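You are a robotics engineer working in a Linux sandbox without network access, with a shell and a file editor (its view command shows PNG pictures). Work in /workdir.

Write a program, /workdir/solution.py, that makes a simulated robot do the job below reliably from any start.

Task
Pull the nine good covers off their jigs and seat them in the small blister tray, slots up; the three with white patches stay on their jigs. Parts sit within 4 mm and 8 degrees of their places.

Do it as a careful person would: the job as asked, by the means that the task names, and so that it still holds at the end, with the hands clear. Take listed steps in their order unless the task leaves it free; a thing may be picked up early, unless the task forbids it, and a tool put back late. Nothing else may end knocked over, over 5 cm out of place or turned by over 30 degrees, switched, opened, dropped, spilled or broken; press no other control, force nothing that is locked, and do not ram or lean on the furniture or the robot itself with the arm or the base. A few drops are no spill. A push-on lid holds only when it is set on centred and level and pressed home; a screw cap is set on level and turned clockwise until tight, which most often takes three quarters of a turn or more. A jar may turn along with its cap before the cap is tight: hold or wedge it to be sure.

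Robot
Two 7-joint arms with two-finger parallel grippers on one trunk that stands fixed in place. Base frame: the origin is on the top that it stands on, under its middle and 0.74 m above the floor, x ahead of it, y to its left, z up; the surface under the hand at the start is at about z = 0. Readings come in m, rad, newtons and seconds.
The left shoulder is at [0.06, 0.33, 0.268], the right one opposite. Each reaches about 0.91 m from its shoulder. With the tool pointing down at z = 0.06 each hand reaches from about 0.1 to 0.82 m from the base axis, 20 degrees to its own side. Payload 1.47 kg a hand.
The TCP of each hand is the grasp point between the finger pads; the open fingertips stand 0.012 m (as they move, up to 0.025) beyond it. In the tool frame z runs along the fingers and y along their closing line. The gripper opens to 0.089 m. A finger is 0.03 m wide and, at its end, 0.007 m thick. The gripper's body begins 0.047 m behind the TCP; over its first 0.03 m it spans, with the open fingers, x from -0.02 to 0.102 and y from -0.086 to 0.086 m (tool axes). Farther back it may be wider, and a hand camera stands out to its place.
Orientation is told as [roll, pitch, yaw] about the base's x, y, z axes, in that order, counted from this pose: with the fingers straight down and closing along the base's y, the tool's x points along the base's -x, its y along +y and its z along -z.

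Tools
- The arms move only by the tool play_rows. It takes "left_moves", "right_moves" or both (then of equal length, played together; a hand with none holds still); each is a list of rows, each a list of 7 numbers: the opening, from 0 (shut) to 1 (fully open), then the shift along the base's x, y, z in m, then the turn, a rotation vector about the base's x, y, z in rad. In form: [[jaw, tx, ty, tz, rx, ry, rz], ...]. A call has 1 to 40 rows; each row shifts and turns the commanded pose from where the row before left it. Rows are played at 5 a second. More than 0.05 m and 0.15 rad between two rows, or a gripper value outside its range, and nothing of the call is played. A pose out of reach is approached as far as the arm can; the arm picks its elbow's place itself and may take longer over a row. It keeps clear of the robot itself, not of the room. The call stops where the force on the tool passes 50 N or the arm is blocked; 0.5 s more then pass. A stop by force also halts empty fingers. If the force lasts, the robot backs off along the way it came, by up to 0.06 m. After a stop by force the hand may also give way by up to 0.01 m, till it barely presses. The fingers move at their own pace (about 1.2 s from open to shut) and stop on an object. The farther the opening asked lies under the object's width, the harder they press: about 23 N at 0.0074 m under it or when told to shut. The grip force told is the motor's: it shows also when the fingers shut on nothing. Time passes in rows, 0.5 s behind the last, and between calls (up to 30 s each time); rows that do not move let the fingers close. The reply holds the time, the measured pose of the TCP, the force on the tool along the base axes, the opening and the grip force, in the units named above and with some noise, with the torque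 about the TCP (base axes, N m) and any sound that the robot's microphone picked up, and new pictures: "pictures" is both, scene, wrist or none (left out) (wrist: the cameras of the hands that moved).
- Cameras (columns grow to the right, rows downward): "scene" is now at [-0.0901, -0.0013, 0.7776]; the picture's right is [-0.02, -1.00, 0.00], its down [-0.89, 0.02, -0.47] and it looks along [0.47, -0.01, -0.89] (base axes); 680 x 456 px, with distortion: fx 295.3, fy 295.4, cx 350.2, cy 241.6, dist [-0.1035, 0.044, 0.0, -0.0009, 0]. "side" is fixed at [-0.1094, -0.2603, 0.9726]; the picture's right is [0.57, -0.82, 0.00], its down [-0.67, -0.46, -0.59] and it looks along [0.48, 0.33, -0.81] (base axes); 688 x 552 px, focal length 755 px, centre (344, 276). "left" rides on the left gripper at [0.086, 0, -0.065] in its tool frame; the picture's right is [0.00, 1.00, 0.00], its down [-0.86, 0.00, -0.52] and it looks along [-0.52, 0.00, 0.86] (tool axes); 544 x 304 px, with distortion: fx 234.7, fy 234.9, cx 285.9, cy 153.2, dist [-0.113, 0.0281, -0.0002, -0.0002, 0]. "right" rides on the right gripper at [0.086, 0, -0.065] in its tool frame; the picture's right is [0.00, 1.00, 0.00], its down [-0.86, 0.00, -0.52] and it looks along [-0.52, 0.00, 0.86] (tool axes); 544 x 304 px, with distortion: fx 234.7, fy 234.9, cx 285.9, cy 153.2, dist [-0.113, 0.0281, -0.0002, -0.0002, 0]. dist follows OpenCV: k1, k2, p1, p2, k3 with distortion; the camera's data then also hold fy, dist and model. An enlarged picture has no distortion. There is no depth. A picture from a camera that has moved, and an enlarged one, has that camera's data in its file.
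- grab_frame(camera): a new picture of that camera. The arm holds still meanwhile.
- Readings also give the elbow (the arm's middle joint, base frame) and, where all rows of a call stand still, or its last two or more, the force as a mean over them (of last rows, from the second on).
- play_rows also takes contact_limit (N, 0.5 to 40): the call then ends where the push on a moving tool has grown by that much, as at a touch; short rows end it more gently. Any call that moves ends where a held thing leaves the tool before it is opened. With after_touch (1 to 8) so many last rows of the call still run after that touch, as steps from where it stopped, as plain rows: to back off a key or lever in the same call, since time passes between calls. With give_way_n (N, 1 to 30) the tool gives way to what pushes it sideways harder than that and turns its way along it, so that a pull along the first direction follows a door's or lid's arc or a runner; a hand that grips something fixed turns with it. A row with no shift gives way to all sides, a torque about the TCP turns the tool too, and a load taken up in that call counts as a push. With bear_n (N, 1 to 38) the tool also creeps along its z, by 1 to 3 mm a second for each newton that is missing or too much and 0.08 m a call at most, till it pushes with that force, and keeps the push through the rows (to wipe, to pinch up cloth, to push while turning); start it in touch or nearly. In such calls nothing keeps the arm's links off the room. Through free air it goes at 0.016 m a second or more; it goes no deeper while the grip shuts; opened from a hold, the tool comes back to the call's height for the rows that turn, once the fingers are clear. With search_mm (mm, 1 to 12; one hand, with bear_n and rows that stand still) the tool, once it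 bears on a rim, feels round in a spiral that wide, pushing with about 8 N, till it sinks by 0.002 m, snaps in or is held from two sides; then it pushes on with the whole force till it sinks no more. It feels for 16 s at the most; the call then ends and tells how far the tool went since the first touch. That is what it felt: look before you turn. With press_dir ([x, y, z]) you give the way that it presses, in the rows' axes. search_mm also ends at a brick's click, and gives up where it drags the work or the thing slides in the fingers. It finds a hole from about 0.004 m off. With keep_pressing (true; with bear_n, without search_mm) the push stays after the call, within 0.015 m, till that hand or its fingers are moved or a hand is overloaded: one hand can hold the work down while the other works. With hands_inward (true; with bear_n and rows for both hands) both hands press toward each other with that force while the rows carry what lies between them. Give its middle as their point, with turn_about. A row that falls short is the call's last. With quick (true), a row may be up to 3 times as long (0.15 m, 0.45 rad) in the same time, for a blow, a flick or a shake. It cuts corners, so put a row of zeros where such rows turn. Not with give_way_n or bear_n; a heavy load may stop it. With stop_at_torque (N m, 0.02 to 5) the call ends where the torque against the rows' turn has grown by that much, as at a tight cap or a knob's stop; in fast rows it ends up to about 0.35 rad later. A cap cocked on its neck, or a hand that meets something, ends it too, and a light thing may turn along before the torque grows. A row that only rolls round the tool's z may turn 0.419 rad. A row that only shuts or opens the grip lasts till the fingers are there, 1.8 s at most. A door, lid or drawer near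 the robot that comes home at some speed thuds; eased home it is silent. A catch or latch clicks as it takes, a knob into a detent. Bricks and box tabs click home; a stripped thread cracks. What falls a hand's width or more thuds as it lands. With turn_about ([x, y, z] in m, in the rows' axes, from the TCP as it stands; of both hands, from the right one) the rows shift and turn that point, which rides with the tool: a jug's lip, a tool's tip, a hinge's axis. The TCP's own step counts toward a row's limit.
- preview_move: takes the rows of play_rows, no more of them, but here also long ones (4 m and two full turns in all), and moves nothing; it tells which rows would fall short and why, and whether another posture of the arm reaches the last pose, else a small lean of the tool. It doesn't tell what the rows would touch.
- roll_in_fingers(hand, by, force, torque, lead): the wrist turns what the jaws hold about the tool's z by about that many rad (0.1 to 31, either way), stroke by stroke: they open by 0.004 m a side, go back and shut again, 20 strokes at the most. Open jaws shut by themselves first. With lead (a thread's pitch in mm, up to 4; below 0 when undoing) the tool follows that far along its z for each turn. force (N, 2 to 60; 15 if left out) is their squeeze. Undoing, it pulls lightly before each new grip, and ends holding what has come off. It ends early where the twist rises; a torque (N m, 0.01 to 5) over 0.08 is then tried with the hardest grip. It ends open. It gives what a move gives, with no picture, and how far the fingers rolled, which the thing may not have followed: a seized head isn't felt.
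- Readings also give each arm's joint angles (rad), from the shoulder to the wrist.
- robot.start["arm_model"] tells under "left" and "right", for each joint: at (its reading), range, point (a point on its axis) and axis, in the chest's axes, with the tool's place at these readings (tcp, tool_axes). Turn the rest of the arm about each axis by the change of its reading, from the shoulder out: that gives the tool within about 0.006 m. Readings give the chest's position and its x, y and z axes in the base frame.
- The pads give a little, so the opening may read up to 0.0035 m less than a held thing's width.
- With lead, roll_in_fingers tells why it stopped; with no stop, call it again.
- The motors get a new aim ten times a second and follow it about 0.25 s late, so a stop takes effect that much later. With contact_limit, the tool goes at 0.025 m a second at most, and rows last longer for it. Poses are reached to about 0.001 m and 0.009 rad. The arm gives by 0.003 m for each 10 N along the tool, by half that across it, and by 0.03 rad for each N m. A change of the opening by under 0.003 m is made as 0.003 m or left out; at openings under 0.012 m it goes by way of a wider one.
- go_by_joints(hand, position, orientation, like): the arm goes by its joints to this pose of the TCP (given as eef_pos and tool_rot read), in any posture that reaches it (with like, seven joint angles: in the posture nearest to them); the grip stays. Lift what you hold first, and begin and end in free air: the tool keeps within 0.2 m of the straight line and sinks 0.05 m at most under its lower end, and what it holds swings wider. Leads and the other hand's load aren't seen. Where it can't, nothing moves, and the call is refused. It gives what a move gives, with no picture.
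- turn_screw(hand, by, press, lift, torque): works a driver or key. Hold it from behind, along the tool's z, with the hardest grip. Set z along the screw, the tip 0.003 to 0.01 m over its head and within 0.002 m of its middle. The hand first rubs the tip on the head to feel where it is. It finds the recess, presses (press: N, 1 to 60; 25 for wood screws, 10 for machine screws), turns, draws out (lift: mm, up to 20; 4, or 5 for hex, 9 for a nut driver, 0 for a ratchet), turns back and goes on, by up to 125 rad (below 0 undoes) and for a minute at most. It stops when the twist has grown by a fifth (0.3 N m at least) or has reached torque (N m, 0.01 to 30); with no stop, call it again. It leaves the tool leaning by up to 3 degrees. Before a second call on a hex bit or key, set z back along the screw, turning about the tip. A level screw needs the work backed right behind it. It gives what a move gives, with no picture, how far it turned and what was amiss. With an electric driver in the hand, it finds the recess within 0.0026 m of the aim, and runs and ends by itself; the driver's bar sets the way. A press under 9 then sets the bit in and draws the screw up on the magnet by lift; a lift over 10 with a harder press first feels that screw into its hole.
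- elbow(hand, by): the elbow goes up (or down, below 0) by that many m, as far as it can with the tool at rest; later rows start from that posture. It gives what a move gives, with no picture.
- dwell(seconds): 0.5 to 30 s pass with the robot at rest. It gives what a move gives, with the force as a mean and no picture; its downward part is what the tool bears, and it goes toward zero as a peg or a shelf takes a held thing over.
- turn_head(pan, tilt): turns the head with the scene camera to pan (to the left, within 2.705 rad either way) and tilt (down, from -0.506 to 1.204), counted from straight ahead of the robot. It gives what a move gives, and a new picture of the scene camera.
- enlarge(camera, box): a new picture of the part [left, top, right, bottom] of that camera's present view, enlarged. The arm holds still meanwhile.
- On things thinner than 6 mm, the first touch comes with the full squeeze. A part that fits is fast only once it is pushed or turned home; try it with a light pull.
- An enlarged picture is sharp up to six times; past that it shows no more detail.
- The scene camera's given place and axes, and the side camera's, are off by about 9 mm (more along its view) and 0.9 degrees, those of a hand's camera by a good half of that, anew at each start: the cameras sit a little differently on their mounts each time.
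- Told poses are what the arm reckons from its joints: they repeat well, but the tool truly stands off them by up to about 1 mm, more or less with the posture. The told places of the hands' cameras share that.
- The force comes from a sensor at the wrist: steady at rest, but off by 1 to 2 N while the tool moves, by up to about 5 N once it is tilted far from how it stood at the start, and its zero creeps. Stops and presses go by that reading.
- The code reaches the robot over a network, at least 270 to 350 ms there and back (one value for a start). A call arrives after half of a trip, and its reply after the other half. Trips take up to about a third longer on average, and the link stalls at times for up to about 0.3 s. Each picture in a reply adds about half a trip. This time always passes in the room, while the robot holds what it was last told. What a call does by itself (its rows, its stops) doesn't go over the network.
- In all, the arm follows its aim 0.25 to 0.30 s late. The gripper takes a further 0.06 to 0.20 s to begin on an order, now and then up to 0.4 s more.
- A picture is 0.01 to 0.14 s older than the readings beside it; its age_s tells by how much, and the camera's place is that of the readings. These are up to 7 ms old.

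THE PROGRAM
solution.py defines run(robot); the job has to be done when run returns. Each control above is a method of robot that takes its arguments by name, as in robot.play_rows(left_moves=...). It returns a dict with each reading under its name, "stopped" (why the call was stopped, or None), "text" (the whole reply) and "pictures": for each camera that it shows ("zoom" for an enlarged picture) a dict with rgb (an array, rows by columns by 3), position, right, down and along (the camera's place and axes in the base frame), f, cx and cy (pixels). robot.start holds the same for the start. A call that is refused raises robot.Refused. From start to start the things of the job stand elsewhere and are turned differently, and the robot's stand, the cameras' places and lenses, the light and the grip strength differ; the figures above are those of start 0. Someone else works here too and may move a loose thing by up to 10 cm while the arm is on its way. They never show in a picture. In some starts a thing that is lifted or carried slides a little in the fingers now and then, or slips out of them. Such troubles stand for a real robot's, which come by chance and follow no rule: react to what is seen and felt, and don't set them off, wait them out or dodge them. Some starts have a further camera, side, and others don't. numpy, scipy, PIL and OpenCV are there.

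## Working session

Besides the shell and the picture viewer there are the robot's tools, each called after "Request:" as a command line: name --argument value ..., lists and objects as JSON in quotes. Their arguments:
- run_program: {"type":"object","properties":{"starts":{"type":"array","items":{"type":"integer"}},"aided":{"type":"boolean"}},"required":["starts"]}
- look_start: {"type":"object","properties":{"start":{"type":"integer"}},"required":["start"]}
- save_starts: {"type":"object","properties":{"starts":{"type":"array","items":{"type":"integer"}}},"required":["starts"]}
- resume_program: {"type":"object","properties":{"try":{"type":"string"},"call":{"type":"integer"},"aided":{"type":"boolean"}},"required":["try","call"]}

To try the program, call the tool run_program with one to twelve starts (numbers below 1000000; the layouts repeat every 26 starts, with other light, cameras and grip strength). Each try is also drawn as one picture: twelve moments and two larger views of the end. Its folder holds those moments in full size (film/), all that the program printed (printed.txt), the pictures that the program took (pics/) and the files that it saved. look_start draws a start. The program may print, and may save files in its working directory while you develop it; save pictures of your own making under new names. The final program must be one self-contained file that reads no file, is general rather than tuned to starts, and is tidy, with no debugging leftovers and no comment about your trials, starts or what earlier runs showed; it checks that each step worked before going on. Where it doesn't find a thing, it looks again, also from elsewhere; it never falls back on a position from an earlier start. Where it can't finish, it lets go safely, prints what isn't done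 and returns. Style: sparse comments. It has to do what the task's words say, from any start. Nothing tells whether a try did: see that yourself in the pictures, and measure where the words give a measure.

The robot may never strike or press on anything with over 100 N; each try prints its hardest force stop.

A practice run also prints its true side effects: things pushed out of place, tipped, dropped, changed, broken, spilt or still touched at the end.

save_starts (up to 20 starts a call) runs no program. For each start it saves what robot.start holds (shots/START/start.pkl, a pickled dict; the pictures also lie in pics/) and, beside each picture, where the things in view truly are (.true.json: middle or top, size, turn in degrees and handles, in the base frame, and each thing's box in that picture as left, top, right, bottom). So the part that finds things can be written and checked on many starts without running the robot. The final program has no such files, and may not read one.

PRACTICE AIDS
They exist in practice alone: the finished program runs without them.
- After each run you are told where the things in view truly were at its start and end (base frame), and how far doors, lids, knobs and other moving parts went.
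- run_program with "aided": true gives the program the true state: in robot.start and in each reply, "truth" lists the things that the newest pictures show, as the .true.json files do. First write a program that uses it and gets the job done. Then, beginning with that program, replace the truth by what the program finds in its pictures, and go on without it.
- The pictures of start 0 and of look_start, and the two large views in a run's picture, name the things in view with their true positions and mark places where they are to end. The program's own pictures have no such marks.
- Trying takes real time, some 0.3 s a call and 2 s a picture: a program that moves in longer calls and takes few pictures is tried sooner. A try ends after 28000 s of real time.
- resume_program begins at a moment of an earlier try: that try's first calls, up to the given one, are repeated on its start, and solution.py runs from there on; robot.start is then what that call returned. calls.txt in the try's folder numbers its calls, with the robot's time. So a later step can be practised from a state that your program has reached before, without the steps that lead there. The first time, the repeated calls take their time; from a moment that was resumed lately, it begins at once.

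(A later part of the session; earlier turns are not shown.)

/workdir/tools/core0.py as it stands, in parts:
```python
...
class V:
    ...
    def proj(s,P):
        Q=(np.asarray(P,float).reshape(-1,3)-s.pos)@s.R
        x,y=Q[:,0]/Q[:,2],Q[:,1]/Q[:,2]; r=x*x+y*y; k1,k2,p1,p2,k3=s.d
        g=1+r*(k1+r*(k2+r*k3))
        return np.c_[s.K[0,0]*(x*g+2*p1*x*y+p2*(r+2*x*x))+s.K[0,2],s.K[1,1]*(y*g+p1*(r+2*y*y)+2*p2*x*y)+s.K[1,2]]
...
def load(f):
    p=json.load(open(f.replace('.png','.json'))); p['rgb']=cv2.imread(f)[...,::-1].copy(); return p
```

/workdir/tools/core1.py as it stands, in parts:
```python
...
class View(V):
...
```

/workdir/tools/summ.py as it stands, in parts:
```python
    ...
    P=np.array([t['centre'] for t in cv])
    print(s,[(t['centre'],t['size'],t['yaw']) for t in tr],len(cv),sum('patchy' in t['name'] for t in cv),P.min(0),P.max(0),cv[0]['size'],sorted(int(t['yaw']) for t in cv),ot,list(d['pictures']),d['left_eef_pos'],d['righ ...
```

View /workdir/pics/m1.png

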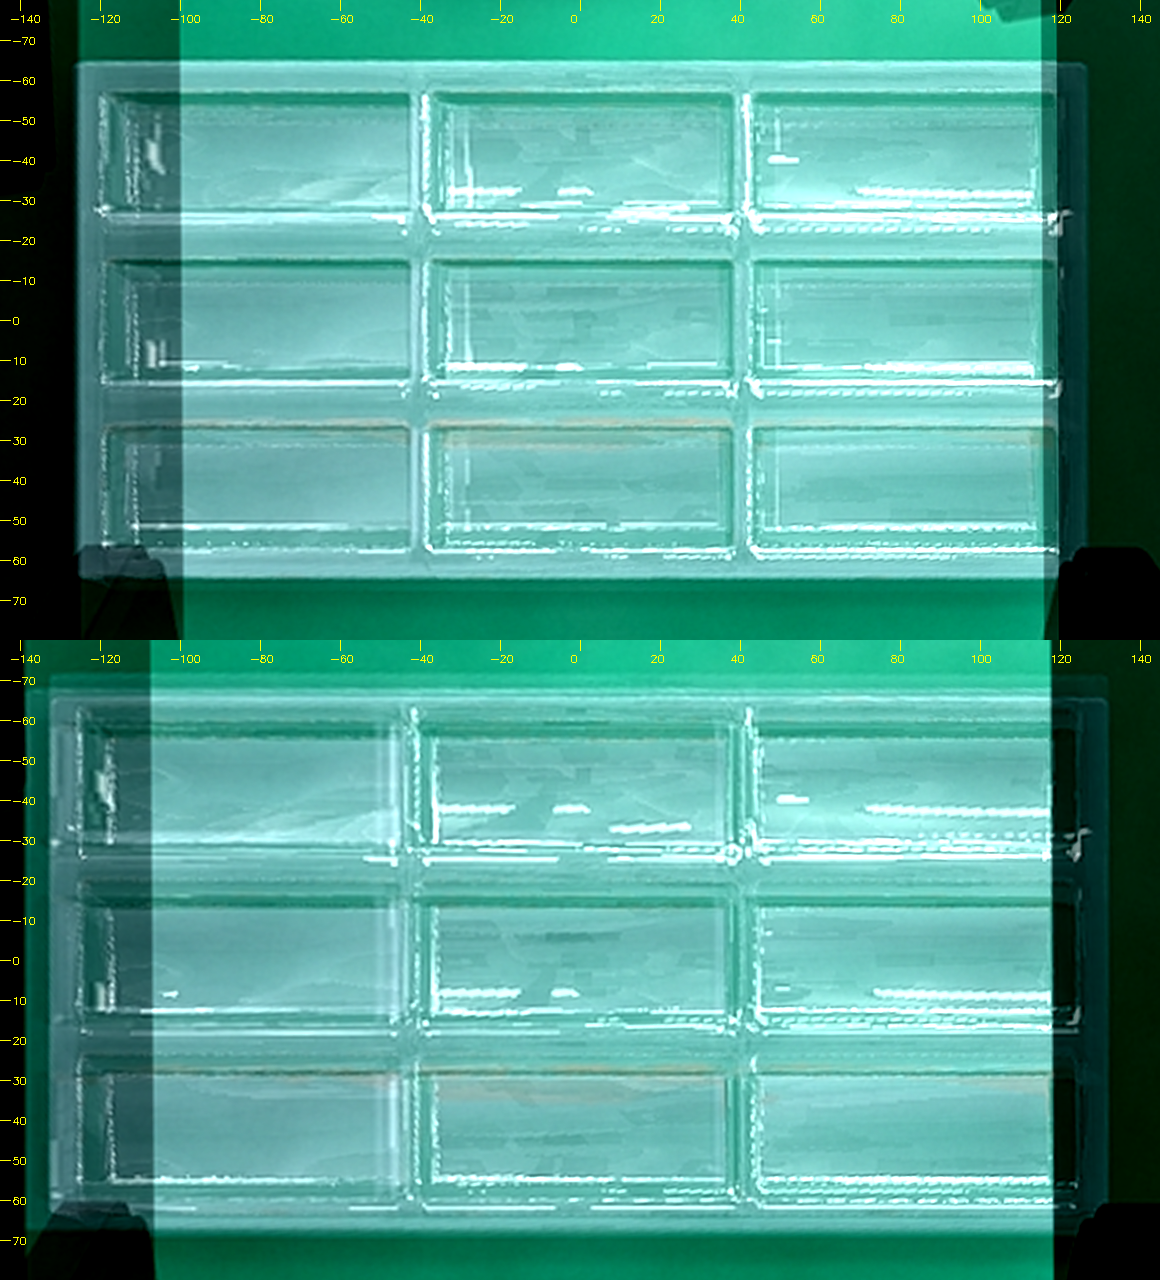

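```bash
cd /workdir; python3 - <<'E'
import sys; sys.path.insert(0,'tools')
from core1 import *
import scipy.ndimage as ni
np.set_printoptions(linewidth=220,suppress=True)
M=pickle.load(open('pics/M.pkl','rb'))
s=9
L=pickle.load(open(f'runs/006_start{s}/log.pkl','rb'))
vs=[View(o['pictures']['zoom'],M[s][:6]) for t,o in L if t=='tz']
yaw=np.radians(-87); c=np.array([0.2382,0.0238,0.015]); u=np.array([np.cos(yaw),np.sin(yaw),0]); w=np.array([-u[1],u[0],0])
T=np.arange(-0.004,0.0121,0.0005)
print('       ',(T*1e3).round(1)[::2])
for v in vs:
    f=v.rgb[...,0]-0.38*v.rgb[...,1].astype(float)
    for n,t,h,l in((u,w,0.1263,0.05),(-u,w,0.1263,0.05),(w,u,0.0643,0.08),(-w,u,0.0643,0.08)):
        P=c+n*(h+T)[:,None,None]+t*np.linspace(-l,l,60)[None,:,None]
        uv=v.proj(P); pr=np.median(ni.map_coordinates(f,uv[:,::-1].T,order=1,cval=-99).reshape(len(T),-1),1)
        if pr.min()<-50: continue
        out=((v.pos-c)@n-h)/(v.pos[2]-0.015)
        print('%.3f tan %+.2f base@%+.1f'%(h,out,2.5+15*out*(1-0.015/v.pos[2])),pr.round().astype(int))
E
```

```text
        [-4. -3. -2. -1.  0.  1.  2.  3.  4.  5.  6.  7.  8.  9. 10. 11. 12.]
0.064 tan -0.27 base@-1.3 [39 38 38 42 45 44 42 39 29 16  9  8  8  8  8  7  8  8  8  8  8  8  7  8  8  8  7  7  7  7  7  7  7]
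0.064 tan -0.24 base@-0.9 [36 36 37 37 40 44 44 41 41 38 27 16 12 11 11 11 11 11 11 11 11 11 11 11 11 11 11 12 11 12 11 11 11]
0.126 tan -0.44 base@-3.6 [41 44 44 43 43 43 44 44 43 42 33 22 16 15 15 15 15 15 15 15 15 15 16 16 15 15 15 15 15 15 15 15 14]
0.126 tan -0.61 base@-6.1 [45 45 45 45 44 43 45 47 38 20  8  7  8  7  7  7  7  7  7  7  6  6  6  6  6  6  6  6  6  6  6  6  6]
0.064 tan +0.11 base@+4.0 [43 43 42 42 40 41 42 43 38 27 18 17 18 19 19 13 10 10  9  9  9  9  9  9  9  9  9  8  9  9  9  9  8]
0.064 tan -0.64 base@-6.5 [41 42 42 42 42 43 43 43 41 32 21 15 14 14 14 14 14 14 14 14 14 14 14 13 14 14 14 13 13 13 13 13 13]
0.064 tan -0.31 base@-1.9 [40 41 43 46 44 43 43 38 26 13  7  7  7  7  7  7  7  7  7  7  6  7  7  7  6  6  6  6  6  6  6  6  6]
0.064 tan -0.28 base@-1.4 [37 37 37 38 43 45 43 42 41 34 22 12 10  9  9  9  8  8  8  8  8  8  8  9  8  8  8  8  8  9  9  8  8]
0.126 tan -0.51 base@-4.7 [42 42 43 43 43 43 43 43 39 28 17 13 13 13 13 13 13 13 13 13 13 13 13 13 13 13 13 13 13 13 12 12 12]
0.126 tan -0.48 base@-4.3 [47 48 47 46 46 45 44 44 43 40 30 18 12 12 11 11 11 10 10 10 10 10 10 10  9  9  9  9  9  9  8  8  8]
0.064 tan -0.40 base@-3.2 [45 49 49 48 46 46 47 51 43 30 16 11 10  9 10 10  9 10  9  9  9  9  9  9  9  9  9  9  9  8  9  8  8]
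0.064 tan -0.10 base@+1.1 [41 41 40 40 40 40 44 53 55 36 17 12 12 12 11 11 12 12 12 12 12 12 12 12 12 12 12 12 12 12 12 12 12]
0.126 tan -0.14 base@+0.6 [45 45 46 46 46 47 47 54 48 32 14 10 10  9  9  9  9  9  9 10 10 10 10 10  9  9  9 10 10 10  9  9  9]
0.126 tan -1.01 base@-11.7 [48 48 48 48 47 47 47 48 49 45 35 21 11  9  8  8  7  6  6  6  6  6  6  6  6  6  6  6  6  5  6  5  5]
0.064 tan -0.77 base@-8.3 [48 47 48 51 54 58 63 65 55 35 16  9  7  7  7  6  6  6  6  6  6  6  6  6  6  6  6  6  5  5  5  5  6]
0.064 tan +0.18 base@+5.1 [46 45 44 43 42 39 39 47 58 52 33 26 25 25 26 33 41 32 15 10 10  9  9  9  9  9  9  8  9  9  9  8  9]
```

```bash
cd /workdir; python3 - <<'E'
import sys; sys.path.insert(0,'tools')
from core1 import *
L=pickle.load(open(f'runs/006_start9/log.pkl','rb'))
G=[o for t,o in L if t=='g']; out=[]
for o,ax in zip(G,(0,1)):
    v=View(o['pictures']['right']); p=np.array(o['left_eef_pos']); R=Rot.from_euler('xyz',o['left_tool_rot']).as_matrix()@np.diag([-1,1,-1.])
    res=0.0005
    A,B=np.meshgrid(np.arange(-0.12,0.12,res),np.arange(-0.2,0.04,res))
    P=p+A.reshape(-1,1)*R[:,ax]+B.reshape(-1,1)*R[:,2]
    uv=v.proj(P).astype(np.float32).reshape(*A.shape,2)
    im=cv2.remap(v.rgb,uv[...,0],uv[...,1],cv2.INTER_CUBIC)[...,::-1].copy()
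    for a in range(-100,101,20): cv2.line(im,((a+120)*2,0),((a+120)*2,480),(0,160,255)); cv2.putText(im,str(a),((a+120)*2+1,470),0,0.35,(0,0,255))
    for b in range(-180,40,20): cv2.line(im,(0,(b+200)*2),(480,(b+200)*2),(0,160,255)); cv2.putText(im,str(b),(0,(b+200)*2-2),0,0.35,(0,0,255))
    out.append(im)
cv2.imwrite('pics/m1.png',np.hstack(out))
# colour statistics
for s in range(0,26,2):
    T=[t for t in json.load(open(f'shots/{s}/pics/000_scene.true.json'))['things'] if 'tray' in t['name']][0]
    v=View(load(f'shots/{s}/pics/000_scene.png')); im=cv2.GaussianBlur(v.rgb.astype(np.float32),(0,0),1)
    g=im[(im[...,1]>1.4*im[...,0])&(im[...,1]>1.05*im[...,2])]; m=np.median(g,0)
    b=T['box']; cx,cy=(b[0]+b[2])//2,(b[1]+b[3])//2; t=im[cy-15:cy+15,cx-15:cx+15].reshape(-1,3)
    print(s,m.round(),'mat R/G',np.percentile(g[:,0]/g[:,1],[5,50,95]).round(2),'tray',np.median(t,0).round(),np.percentile(t[:,0]/t[:,1],[5,50,95]).round(2),'B/G',round(m[2]/m[1],2),np.percentile(t[:,2]/t[:,1],[5,50,95]).round(2))
E
```

```text
0 [40. 92. 81.] mat R/G [0.39 0.44 0.53] tray [ 81. 111. 111.] [0.7  0.73 0.79] B/G 0.88 [0.99 1.01 1.02]
2 [ 50. 113.  99.] mat R/G [0.4  0.44 0.52] tray [100. 132. 133.] [0.68 0.74 0.85] B/G 0.87 [0.98 1.   1.02]
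4 [39. 91. 81.] mat R/G [0.38 0.43 0.49] tray [ 81. 110. 112.] [0.66 0.72 0.85] B/G 0.89 [1.   1.01 1.03]
6 [ 48. 101.  83.] mat R/G [0.42 0.48 0.6 ] tray [ 88. 113. 106.] [0.73 0.77 0.87] B/G 0.82 [0.92 0.94 0.96]
8 [42. 97. 83.] mat R/G [0.37 0.43 0.54] tray [ 73. 102. 101.] [0.68 0.72 0.81] B/G 0.86 [0.98 0.99 1.01]
10 [44. 98. 82.] mat R/G [0.4  0.45 0.59] tray [ 85. 113. 110.] [0.73 0.75 0.8 ] B/G 0.84 [0.96 0.97 0.99]
12 [34. 81. 71.] mat R/G [0.36 0.42 0.5 ] tray [69. 91. 92.] [0.69 0.74 0.91] B/G 0.88 [1.   1.01 1.02]
14 [42. 94. 81.] mat R/G [0.39 0.45 0.55] tray [ 79. 107. 106.] [0.71 0.74 0.83] B/G 0.86 [0.98 0.99 1.01]
16 [ 48. 101.  86.] mat R/G [0.42 0.47 0.57] tray [ 89. 117. 113.] [0.72 0.76 0.81] B/G 0.84 [0.95 0.97 0.99]
18 [31. 75. 66.] mat R/G [0.36 0.42 0.48] tray [62. 85. 87.] [0.67 0.72 0.86] B/G 0.88 [1.   1.02 1.03]
20 [42. 90. 75.] mat R/G [0.4  0.46 0.57] tray [ 75. 100.  95.] [0.72 0.76 0.79] B/G 0.83 [0.94 0.95 0.96]
22 [39. 84. 67.] mat R/G [0.41 0.47 0.57] tray [80. 99. 91.] [0.73 0.8  1.01] B/G 0.8 [0.91 0.92 0.94]
24 [37. 85. 72.] mat R/G [0.38 0.44 0.55] tray [ 76. 101.  98.] [0.69 0.74 0.89] B/G 0.85 [0.95 0.97 0.99]
```

View /workdir/pics/m1.png

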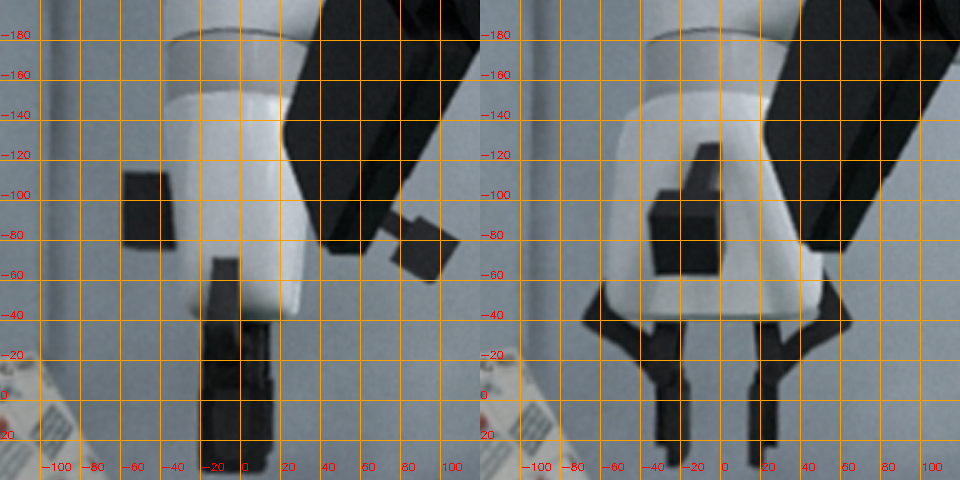

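```bash
cd /workdir; mkdir -p src; cat > src/a_vision.py <<'E'
"""Moves the nine good covers from their jigs into the pockets of the blister tray.

Poses on the table are (x, y, yaw); poses of a hand are (x, y, z, yaw, pitch). A hand's own
frame has z up, y along the closing line, and its camera at -x looking toward +x.
"""
import itertools

import cv2
import numpy as np
from scipy.ndimage import map_coordinates, uniform_filter1d
from scipy.optimize import least_squares
from scipy.spatial import cKDTree
from scipy.spatial.transform import Rotation as Rot

LENGTH, WIDTH, HEIGHT = 0.072, 0.0245, 0.031
SLOT_GAP = 0.0284
JIG_TOP = 0.139
COVERS, GOOD = 12, 9

TRAY_HALF = np.array([0.127, 0.065])
TRAY_RIM, TRAY_FLOOR, TRAY_DRAFT = 0.015, 0.004, 0.002
SEAT_TOP = TRAY_FLOOR + HEIGHT
POCKETS = np.array([(0.081 * i, 0.0417 * j) for j in (-1, 0, 1) for i in (-1, 0, 1)])

CAMERA_AT = np.array([-0.086, 0.0, 0.065])
CAMERA_TILT = np.arctan2(0.52, 0.86)
SIDE = {"left": 1, "right": -1}


def heading(yaw):
    return np.array([np.cos(yaw), np.sin(yaw)])


def turned(points, yaw):
    c, s = np.cos(yaw), np.sin(yaw)
    return np.asarray(points, float) @ np.array([[c, s], [-s, c]])


def placed(points, pose):
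    return turned(points, pose[2]) + pose[:2]


def half_turn(angle):
    """The angle modulo 180 degrees, nearest to zero."""
    return (angle + np.pi / 2) % np.pi - np.pi / 2


def at_height(points, z):
    points = np.asarray(points, float)
    return np.concatenate([points, np.full(points.shape[:-1] + (1,), z)], -1)


def outline(low, high, step=0.008):
    corners = np.array([low, (high[0], low[1]), high, (low[0], high[1])], float)
    return np.concatenate([np.linspace(a, b, int(np.linalg.norm(b - a) / step) + 1, endpoint=False)
                           for a, b in zip(corners, np.roll(corners, -1, 0))])


def apart(a, b):
    return float(np.hypot(a[0] - b[0], a[1] - b[1]))


# ---------------------------------------------------------------- pictures

class View:
    """A picture with its camera; `mount` corrects the told place and axes, in camera axes."""

    def __init__(self, picture, mount=np.zeros(6)):
        self.rgb = np.asarray(picture["rgb"], np.float32)
        self.told_at = np.array(picture["position"], float)
        axes = np.array([picture["right"], picture["down"], picture["along"]], float).T
        self.told_axes = Rot.from_matrix(axes).as_matrix()
        self.f = np.array([picture["f"], picture.get("fy", picture["f"])], float)
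        self.c = np.array([picture["cx"], picture["cy"]], float)
        self.dist = np.array(picture.get("dist", np.zeros(5)), float)
        self.mount(mount)

    def mount(self, mount):
        self.at = self.told_at + self.told_axes @ mount[:3]
        self.axes = self.told_axes @ Rot.from_rotvec(mount[3:]).as_matrix()

    def _distort(self, n):
        k1, k2, p1, p2, k3 = self.dist
        x, y = n[..., 0], n[..., 1]
        r = x * x + y * y
        g = 1 + r * (k1 + r * (k2 + r * k3))
        return np.stack([x * g + 2 * p1 * x * y + p2 * (r + 2 * x * x),
                         y * g + p1 * (r + 2 * y * y) + 2 * p2 * x * y], -1)

    def project(self, points):
        q = (np.asarray(points, float) - self.at) @ self.axes
        n = q[..., :2] / np.maximum(q[..., 2:], 1e-4)
        far = np.linalg.norm(n, axis=-1, keepdims=True) > 2.2
        return np.where(far, -1e4, self._distort(np.clip(n, -3, 3)) * self.f + self.c)

    def rays(self, pixels):
        seen = (np.asarray(pixels, float) - self.c) / self.f
        n = seen.copy()
        for _ in range(12 if self.dist.any() else 0):
            n += seen - self._distort(n)
        return at_height(n, 1.0) @ self.axes.T

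    def on_plane(self, pixels, z):
        rays = self.rays(pixels)
        return self.at[:2] + rays[..., :2] * (z - self.at[2]) / np.minimum(rays[..., 2:], -1e-3)

    def sample(self, image, points, outside=np.nan):
        pixels = self.project(points)
        return map_coordinates(image, [pixels[..., 1], pixels[..., 0]], order=1, cval=outside)

    def smooth(self, sigma):
        return cv2.GaussianBlur(self.rgb, (0, 0), sigma) + 1


def is_orange(rgb):
    return (rgb[..., 0] > 1.3 * rgb[..., 1]) & (rgb[..., 0] > 1.35 * rgb[..., 2]) & (rgb[..., 0] > 60)


def is_white(rgb):
    return (rgb.min(-1) > 105) & (rgb.min(-1) > 0.78 * rgb.max(-1))


def mat_colour(rgb):
    green = (rgb[..., 1] > 1.55 * rgb[..., 0]) & (rgb[..., 1] > 1.03 * rgb[..., 2]) & (rgb[..., 1] > 35)
    return np.median(rgb[green], 0) if green.sum() > 200 else np.array([42.0, 95.0, 81.0])


def mat_and_tray(view):
    """Masks of the bare green mat and of the mat as it shows, paler, through the tray."""
    rgb = view.smooth(0.8)
    mat = mat_colour(rgb)
    pale = rgb[..., 0] / rgb[..., 1] * mat[1] / mat[0]
    blue = rgb[..., 2] / rgb[..., 1] * mat[1] / mat[2]
    lit = rgb[..., 1] > 0.45 * mat[1]
    return (lit & (pale < 1.3) & (blue < 1.13),
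            lit & (pale >= 1.36) & (pale < 1.95) & (blue < 1.22) & (rgb[..., 1] < 1.9 * mat[1]))


# ---------------------------------------------------------------- covers, by their slots

def find_slots(view, z):
    """Short dark dashes on a bright ground, measured on the plane at height z."""
    rgb = view.smooth(0.6)
    red = rgb[..., 0]
    size = int(0.004 * view.f[0] / abs(view.at[2] - z)) // 2 * 2 + 5
    ground = cv2.morphologyEx(red, cv2.MORPH_CLOSE, cv2.getStructuringElement(cv2.MORPH_ELLIPSE, (size, size)))
    dark = (1 - red / ground) * (ground > 60)
    count, labels, boxes, _ = cv2.connectedComponentsWithStats((dark > 0.13).astype(np.uint8))
    slots = []
    for i in range(1, count):
        x, y, w, h, area = boxes[i]
        if area < 3 or min(x, y, red.shape[1] - x - w, red.shape[0] - y - h) < 3 or max(w, h) > 6 * size:
            continue
        window = np.s_[y - 3:y + h + 3, x - 3:x + w + 3]
        blob = (labels[window] == i).astype(np.uint8)
        near = cv2.dilate(blob, np.ones((3, 3), np.uint8))
        ring = rgb[window][cv2.dilate(blob, np.ones((5, 5), np.uint8)) > near]
        peak, colour = dark[window][blob > 0].max(), np.median(ring, 0)
        if peak < 0.17 or np.percentile(ring[:, 0], 8) < 0.66 * colour[0]:
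            continue
        if not (is_orange(colour) or is_white(colour)):
            continue
        weight = np.maximum(dark[window] - 0.2 * peak, 0) * near
        rows, cols = np.nonzero(weight)
        pixels = np.stack([cols + x - 3, rows + y - 3], 1)
        spread, axes = np.linalg.eigh(np.cov(view.on_plane(pixels, z).T, aweights=weight[rows, cols], bias=True))
        width, length = np.sqrt(12 * np.maximum(spread, 0))
        if 0.004 < length < 0.008 and width < 0.85 * length:
            pixel = np.average(pixels, 0, weight[rows, cols])
            slots.append(dict(pixel=pixel, at=view.on_plane(pixel, z), across=axes[:, 1], length=length))
    return slots


def find_backs(view, z, slack=0.004):
    """Upright covers whose backs lie near height z: pose, slot pixels and share of white."""
    backs = []
    patch = np.stack(np.meshgrid(np.linspace(-0.027, 0.027, 19), np.linspace(-0.005, 0.005, 5)), -1)
    for a, b in itertools.combinations(find_slots(view, z), 2):
        span = b["at"] - a["at"]
        gap = np.linalg.norm(span)
        if abs(gap - SLOT_GAP) > slack or max(abs(span @ a["across"]), abs(span @ b["across"])) > 0.45 * gap:
            continue
        pose = np.r_[(a["at"] + b["at"]) / 2, np.arctan2(span[1], span[0])]
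        points = at_height(placed(patch.reshape(-1, 2), pose), z - 0.001)
        rgb = np.stack([view.sample(view.rgb[..., k], points) for k in range(3)], 1)
        rgb = rgb[np.isfinite(rgb[:, 0])]
        orange, white = is_orange(rgb).mean(), is_white(rgb).mean()
        if orange + white > 0.75:
            backs.append(dict(pose=pose, pixels=np.array([a["pixel"], b["pixel"]]), gap=gap, white=white,
                              lengths=np.array([a["length"], b["length"]])))
    return backs


def slot_points(pose, z):
    return at_height(placed([(-SLOT_GAP / 2, 0), (SLOT_GAP / 2, 0)], pose), z)


def group_sightings(views, z, known):
    """Poses of the covers seen in the views (the known ones first) and who saw which."""
    poses, sightings = [np.array(pose) for pose in known], []
    for view in views:
        for back in view.backs:
            pose = np.r_[view.on_plane(back["pixels"], z).mean(0), back["pose"][2]]
            same = [k for k, other in enumerate(poses) if apart(pose, other) < 0.04]
            if not same:
                poses.append(pose)
            k = min(same, key=lambda k: apart(pose, poses[k])) if same else len(poses) - 1
            flip = np.cos(pose[2] - poses[k][2]) < 0
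            sightings.append((view, k, back["pixels"][::-1] if flip else back["pixels"], back["white"]))
    return poses, sightings


def adjust(views, poses, sightings, top=None):
    """Fits the camera's mount to the slots; without `top` also the covers' poses and height."""
    start = np.r_[np.zeros(6), JIG_TOP if top is None else top, np.ravel(poses)]
    free = len(start) if top is None else 6
    leeway = np.r_[[0.02] * 3, [0.04] * 3, 0.03, [0.5, 0.5, 5.0] * len(poses)]

    def misfit(values):
        x = np.r_[values, start[free:]]
        for view in views:
            view.mount(x[:6])
        errors = [view.project(slot_points(x[7 + 3 * k:10 + 3 * k], x[6])) - pixels
                  for view, k, pixels, _ in sightings]
        return np.r_[np.ravel(errors), (x - start) / leeway]

    x = start[:free]
    for scale in (10.0, 0.4):
        x = least_squares(misfit, x, x_scale=0.01, loss="soft_l1", f_scale=scale, max_nfev=60).x
    errors = np.abs(misfit(x)[:4 * len(sightings)]).reshape(-1, 4).max(1)
    x = np.r_[x, start[free:]]
    return x[:6], x[6], x[7:].reshape(-1, 3), errors


# ---------------------------------------------------------------- the tray, by its outline

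def search_tray(view, cell=0.003):
    """Best place for the tray anywhere within reach, with a score of up to one."""
    xs, ys = np.arange(-0.3, 0.75, cell), np.arange(-0.7, 0.7, cell)
    grid = at_height(np.stack(np.meshgrid(xs, ys, indexing="ij"), -1), TRAY_RIM)
    mat, tray = (view.sample(mask.astype(np.float32), grid, 0.0) for mask in mat_and_tray(view))
    steps = np.arange(-56, 57) * cell
    window = np.stack(np.meshgrid(steps, steps, indexing="ij"), -1)
    best = (-1.0, None)
    for yaw in np.radians(np.arange(0, 180, 2.0)):
        beyond = (np.abs(turned(window, -yaw)) - TRAY_HALF).max(-1)
        inner = (beyond < 0) * (1.0 + 2.0 * (beyond > -0.012))
        kernel = inner / inner.sum() - 0.5 * ((beyond > 0) & (beyond < 0.015)) / ((beyond > 0) & (beyond < 0.015)).sum()
        score = cv2.filter2D(tray - mat, -1, kernel.astype(np.float32), borderType=cv2.BORDER_CONSTANT) / 1.5
        i, j = np.unravel_index(score.argmax(), score.shape)
        if score[i, j] > best[0]:
            best = (float(score[i, j]), np.array([xs[i], ys[j], yaw]))
    return best


def rim_response(view, pose, span, step):
    """For each side of the tray: how much each offset from it looks like the rim's outer edge."""
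    rgb = view.smooth(0.5)
    mat_rgb = mat_colour(rgb)
    pale = (rgb[..., 0] - rgb[..., 1] * mat_rgb[0] / mat_rgb[1]) / mat_rgb[1]
    mat = mat_and_tray(view)[0].astype(np.float32)
    clear = ((rgb[..., 1] > 0.6 * mat_rgb[1]) & (rgb[..., 0] < 1.04 * rgb[..., 1])).astype(np.float32)
    offsets = np.arange(-span, span + step / 2, step)
    pixel = abs(view.at[2]) / view.f[0]
    sides = []
    for axis, sign in itertools.product((0, 1), (-1, 1)):
        out, along = np.eye(2)[axis] * sign, np.eye(2)[1 - axis]
        stations = np.arange(0.006 - TRAY_HALF[1 - axis], TRAY_HALF[1 - axis] - 0.005, 0.001)
        edge = stations[:, None, None] * along + (TRAY_HALF[axis] + offsets)[:, None] * out

        def look(image, shift, z=TRAY_RIM):
            return view.sample(image, at_height(placed(edge + shift * out, pose), z))

        def drop(shift, z):
            change = np.nan_to_num(look(pale, shift - 0.8 * pixel, z) - look(pale, shift + 0.8 * pixel, z))
            return np.tanh(np.maximum(uniform_filter1d(change, 5, 0), 0) / 0.3)

        lean = (turned(view.at[:2] - pose[:2], -pose[2]) @ out - TRAY_HALF[axis]) / view.at[2]
        wall = max(TRAY_DRAFT + lean * TRAY_RIM, 0)
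        valid = np.nan_to_num(look(clear, -0.003) * look(mat, wall + 0.002 + 1.5 * pixel))
        response = drop(0, TRAY_RIM) * valid
        if wall > 0.002:
            response += 0.4 * drop(TRAY_DRAFT, 0.0) * valid
        sides.append((axis, sign, stations, offsets, response))
    return sides


def fit_tray(view, pose, span=0.012):
    """Refined pose, and the lengths of rim that were found on its ends and on its long sides."""
    pose = np.array(pose, float)
    for span, step in ((span, 0.0004), (0.002, 0.0001)):
        sides = rim_response(view, pose, 2 * span, step)
        shifts = np.arange(-span, span + step / 2, step)
        best = None
        for turn in shifts[::2] / TRAY_HALF[0]:
            scores, found = np.zeros((2, 2, len(shifts)))
            for axis, sign, stations, offsets, response in sides:
                offset = sign * (shifts + (turn if axis else -turn) * stations[:, None])
                columns = np.clip(np.round((offset - offsets[0]) / step).astype(int), 0, len(offsets) - 1)
                values = np.take_along_axis(response, columns, 1)
                scores[axis] += values.sum(0)
                found[axis] += 0.001 * (values > 0.3).sum(0)
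            picks = (scores - 200 * np.abs(shifts)).argmax(1)
            total = scores[0, picks[0]] + scores[1, picks[1]]
            if best is None or total > best[0]:
                best = (total, shifts[picks], turn, found[(0, 1), picks])
        pose = np.r_[placed(best[1], pose), pose[2] + best[2]]
    return pose, best[3]
E
cat > tools/t_vis.py <<'E'
import sys,time,pickle,json; sys.path[:0]=['tools','src']
from a_vision import *
from core0 import load
np.set_printoptions(linewidth=200,suppress=True)
for s in range(26):
    T=[t for t in json.load(open(f'shots/{s}/pics/000_scene.true.json'))['things'] if 'tray' in t['name']][0]
    v=View(load(f'shots/{s}/pics/000_scene.png')); t=time.time()
    sc,p=search_tray(v); t1=time.time(); q,f=fit_tray(v,p)
    print(s,'%.2f'%sc,((p[:2]-T['centre'][:2])*1e3).round(),np.degrees(half_turn(p[2]-np.radians(T['yaw']))).round(1),((q[:2]-T['centre'][:2])*1e3).round(),np.degrees(half_turn(q[2]-np.radians(T['yaw']))).round(1),f.round(2),'%.1f %.1f'%(t1-t,time.time()-t1),end=' | ' if s%2==0 else '\n')
for s in (0,1,9,13):
    L=pickle.load(open(f'runs/006_start{s}/log.pkl','rb'))
    T=[t for t in L[0][1]['truth'] if 'tray' in t['name']][0]
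    vs=[View(o['pictures']['left']) for t,o in L if t=='c']
    for v in vs: v.backs=find_backs(v,JIG_TOP)
    t=time.time(); P,S=group_sightings(vs,JIG_TOP,[]); m,z,P,e=adjust(vs,P,S)
    print(s,[len(v.backs) for v in vs],len(P),(m*1e3).round(1),z.round(4),e.max().round(2),'%.1f'%(time.time()-t),np.round([np.mean([w for _,k,_,w in S if k==i]) for i in range(len(P))],2))
    for t,o in L:
        if t=='t':
            v=View(o['pictures']['left'],m); sc,p=search_tray(v); q,f=fit_tray(v,p)
            print('   %.2f'%sc,((q[:2]-T['centre'][:2])*1e3).round(1),np.degrees(half_turn(q[2]-np.radians(T['yaw']))).round(2),f.round(2),end='')
    print()
E
python3 tools/t_vis.py
```

```text
0 0.88 [-16.  20.] 0.0 [-13.  22.] 0.6 [0.24 0.43] 0.5 0.1 | 1 0.90 [-12.   3.] 0.0 [-9.  3.] -0.1 [0.24 0.49] 0.5 0.1
2 0.88 [-22.  13.] 0.0 [-19.  14.] -0.5 [0.24 0.48] 0.5 0.1 | 3 0.86 [-11.  -1.] -1.0 [-10.  -1.] -1.4 [0.22 0.48] 0.5 0.1
4 0.84 [ 1. -3.] -1.0 [ 3. -4.] -0.7 [0.14 0.48] 0.5 0.1 | 5 0.92 [3. 1.] 0.0 [2. 1.] 0.9 [0.24 0.49] 0.5 0.1
6 0.92 [ 0. 14.] 0.0 [ 2. 14.] 0.6 [0.24 0.49] 0.5 0.1 | 7 0.89 [-12.   9.] -1.0 [-11.   7.] 0.1 [0.24 0.49] 0.5 0.1
8 0.91 [-1. -7.] 0.0 [ 1. -7.] -0.5 [0.24 0.49] 0.5 0.1 | 9 0.91 [-21.   6.] -1.0 [-18.   5.] -0.5 [0.24 0.48] 0.5 0.1
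10 0.85 [-14. -15.] 0.0 [-12. -13.] 0.4 [0.23 0.45] 0.5 0.1 | 11 0.90 [  2. -13.] 1.0 [  5. -12.] 0.8 [0.24 0.47] 0.5 0.1
12 0.85 [-1. 28.] 0.0 [ 0. 27.] -0.4 [0.24 0.48] 0.5 0.1 | 13 0.91 [-8. -5.] 0.0 [-6. -4.] 0.4 [0.24 0.42] 0.5 0.1
14 0.90 [1. 8.] 0.0 [3. 6.] -0.6 [0.24 0.49] 0.5 0.1 | 15 0.72 [-7. -8.] 3.0 [-1. -6.] 1.1 [0.12 0.37] 0.5 0.1
16 0.90 [-8. -3.] 1.0 [-7. -5.] 0.5 [0.24 0.49] 0.5 0.1 | 17 0.85 [10. -9.] 0.0 [12. -9.] -0.5 [0.22 0.49] 0.5 0.1
18 0.88 [-19.  14.] 0.0 [-16.  13.] -0.3 [0.24 0.49] 0.5 0.1 | 19 0.90 [-1. 13.] -1.0 [ 2. 13.] -0.0 [0.24 0.48] 0.5 0.1
20 0.89 [-11.  17.] 0.0 [-7. 18.] -0.7 [0.22 0.49] 0.5 0.1 | 21 0.93 [-15.   2.] 1.0 [-16.   2.] 0.5 [0.23 0.49] 0.5 0.1
22 0.82 [ 2. -3.] 0.0 [ 5. -4.] -0.5 [0.17 0.46] 0.5 0.1 | 23 0.75 [-18. -10.] -2.0 [-11. -11.] -1.2 [0.23 0.24] 0.5 0.1
24 0.90 [-9.  7.] 0.0 [-7.  7.] 0.5 [0.24 0.49] 0.5 0.1 | 25 0.87 [0. 2.] -1.0 [2. 3.] -0.0 [0.24 0.47] 0.5 0.1
0 [10, 10, 4, 6, 11, 4] 12 [ 4.7 -4.3 10.7 -1.3  7.7 -6.4] 0.1386 0.42 0.9 [0.   0.99 0.   0.   0.99 0.   0.   0.99 0.   0.   0.   0.  ]
   0.92 [-0.8 -1.1] 0.45 [0.24 0.49]   0.92 [-0.5 -1.6] 0.36 [0.24 0.48]   0.92 [-1.  -1.9] 0.45 [0.2  0.49]   0.94 [-1.1 -1.6] 0.45 [0.24 0.49]   0.91 [-1.4 -1.7] 0.54 [0.22 0.42]
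1 [10, 9, 4, 6, 11, 6] 12 [-2.2  6.1  0.5 -7.3  6.7 -2.4] 0.1387 0.54 0.9 [0.   0.97 0.   0.   0.98 0.   0.   0.   0.98 0.   0.   0.  ]
   0.83 [ 1.8 -1.3] -0.09 [0.24 0.49]   0.84 [ 1.6 -1.3] -0.18 [0.2  0.46]   0.84 [ 1.3 -1.6] -0.18 [0.23 0.48]   0.82 [ 1.3 -1.8] -0.09 [0.2  0.46]   0.92 [ 1.2 -1.5] 0.0 [0.22 0.46]
9 [11, 10, 6, 6, 11, 5] 12 [ 4.5  0.9 -3.8 -5.7 -0.7  3.4] 0.1395 0.36 0.8 [0.   0.99 0.   0.   0.99 0.   0.   0.   0.   0.99 0.   0.  ]
   0.86 [-2.   0.7] 0.08 [0.24 0.49]   0.80 [-1.7  0.6] 0.1 [0.24 0.49]   0.87 [-1.9  0.4] -0.01 [0.24 0.49]   0.85 [-2.2  0.9] -0.08 [0.23 0.47]   0.89 [-1.8  0.6] 0.1 [0.23 0.48]
13 [11, 10, 5, 6, 11, 5] 12 [-3.7  2.3 -4.7 -0.3  2.2 -7.1] 0.1393 0.29 0.8 [0.   1.   0.   0.   0.99 0.   0.   0.   0.   1.   0.   0.  ]
   0.93 [0.9 0.2] -0.36 [0.24 0.49]   0.85 [1.3 0.6] -0.36 [0.21 0.43]   0.91 [0.7 0.1] -0.36 [0.13 0.48]   0.89 [0.5 0.5] -0.27 [0.22 0.46]   0.91 [0.8 0. ] -0.36 [0.2  0.47]
```

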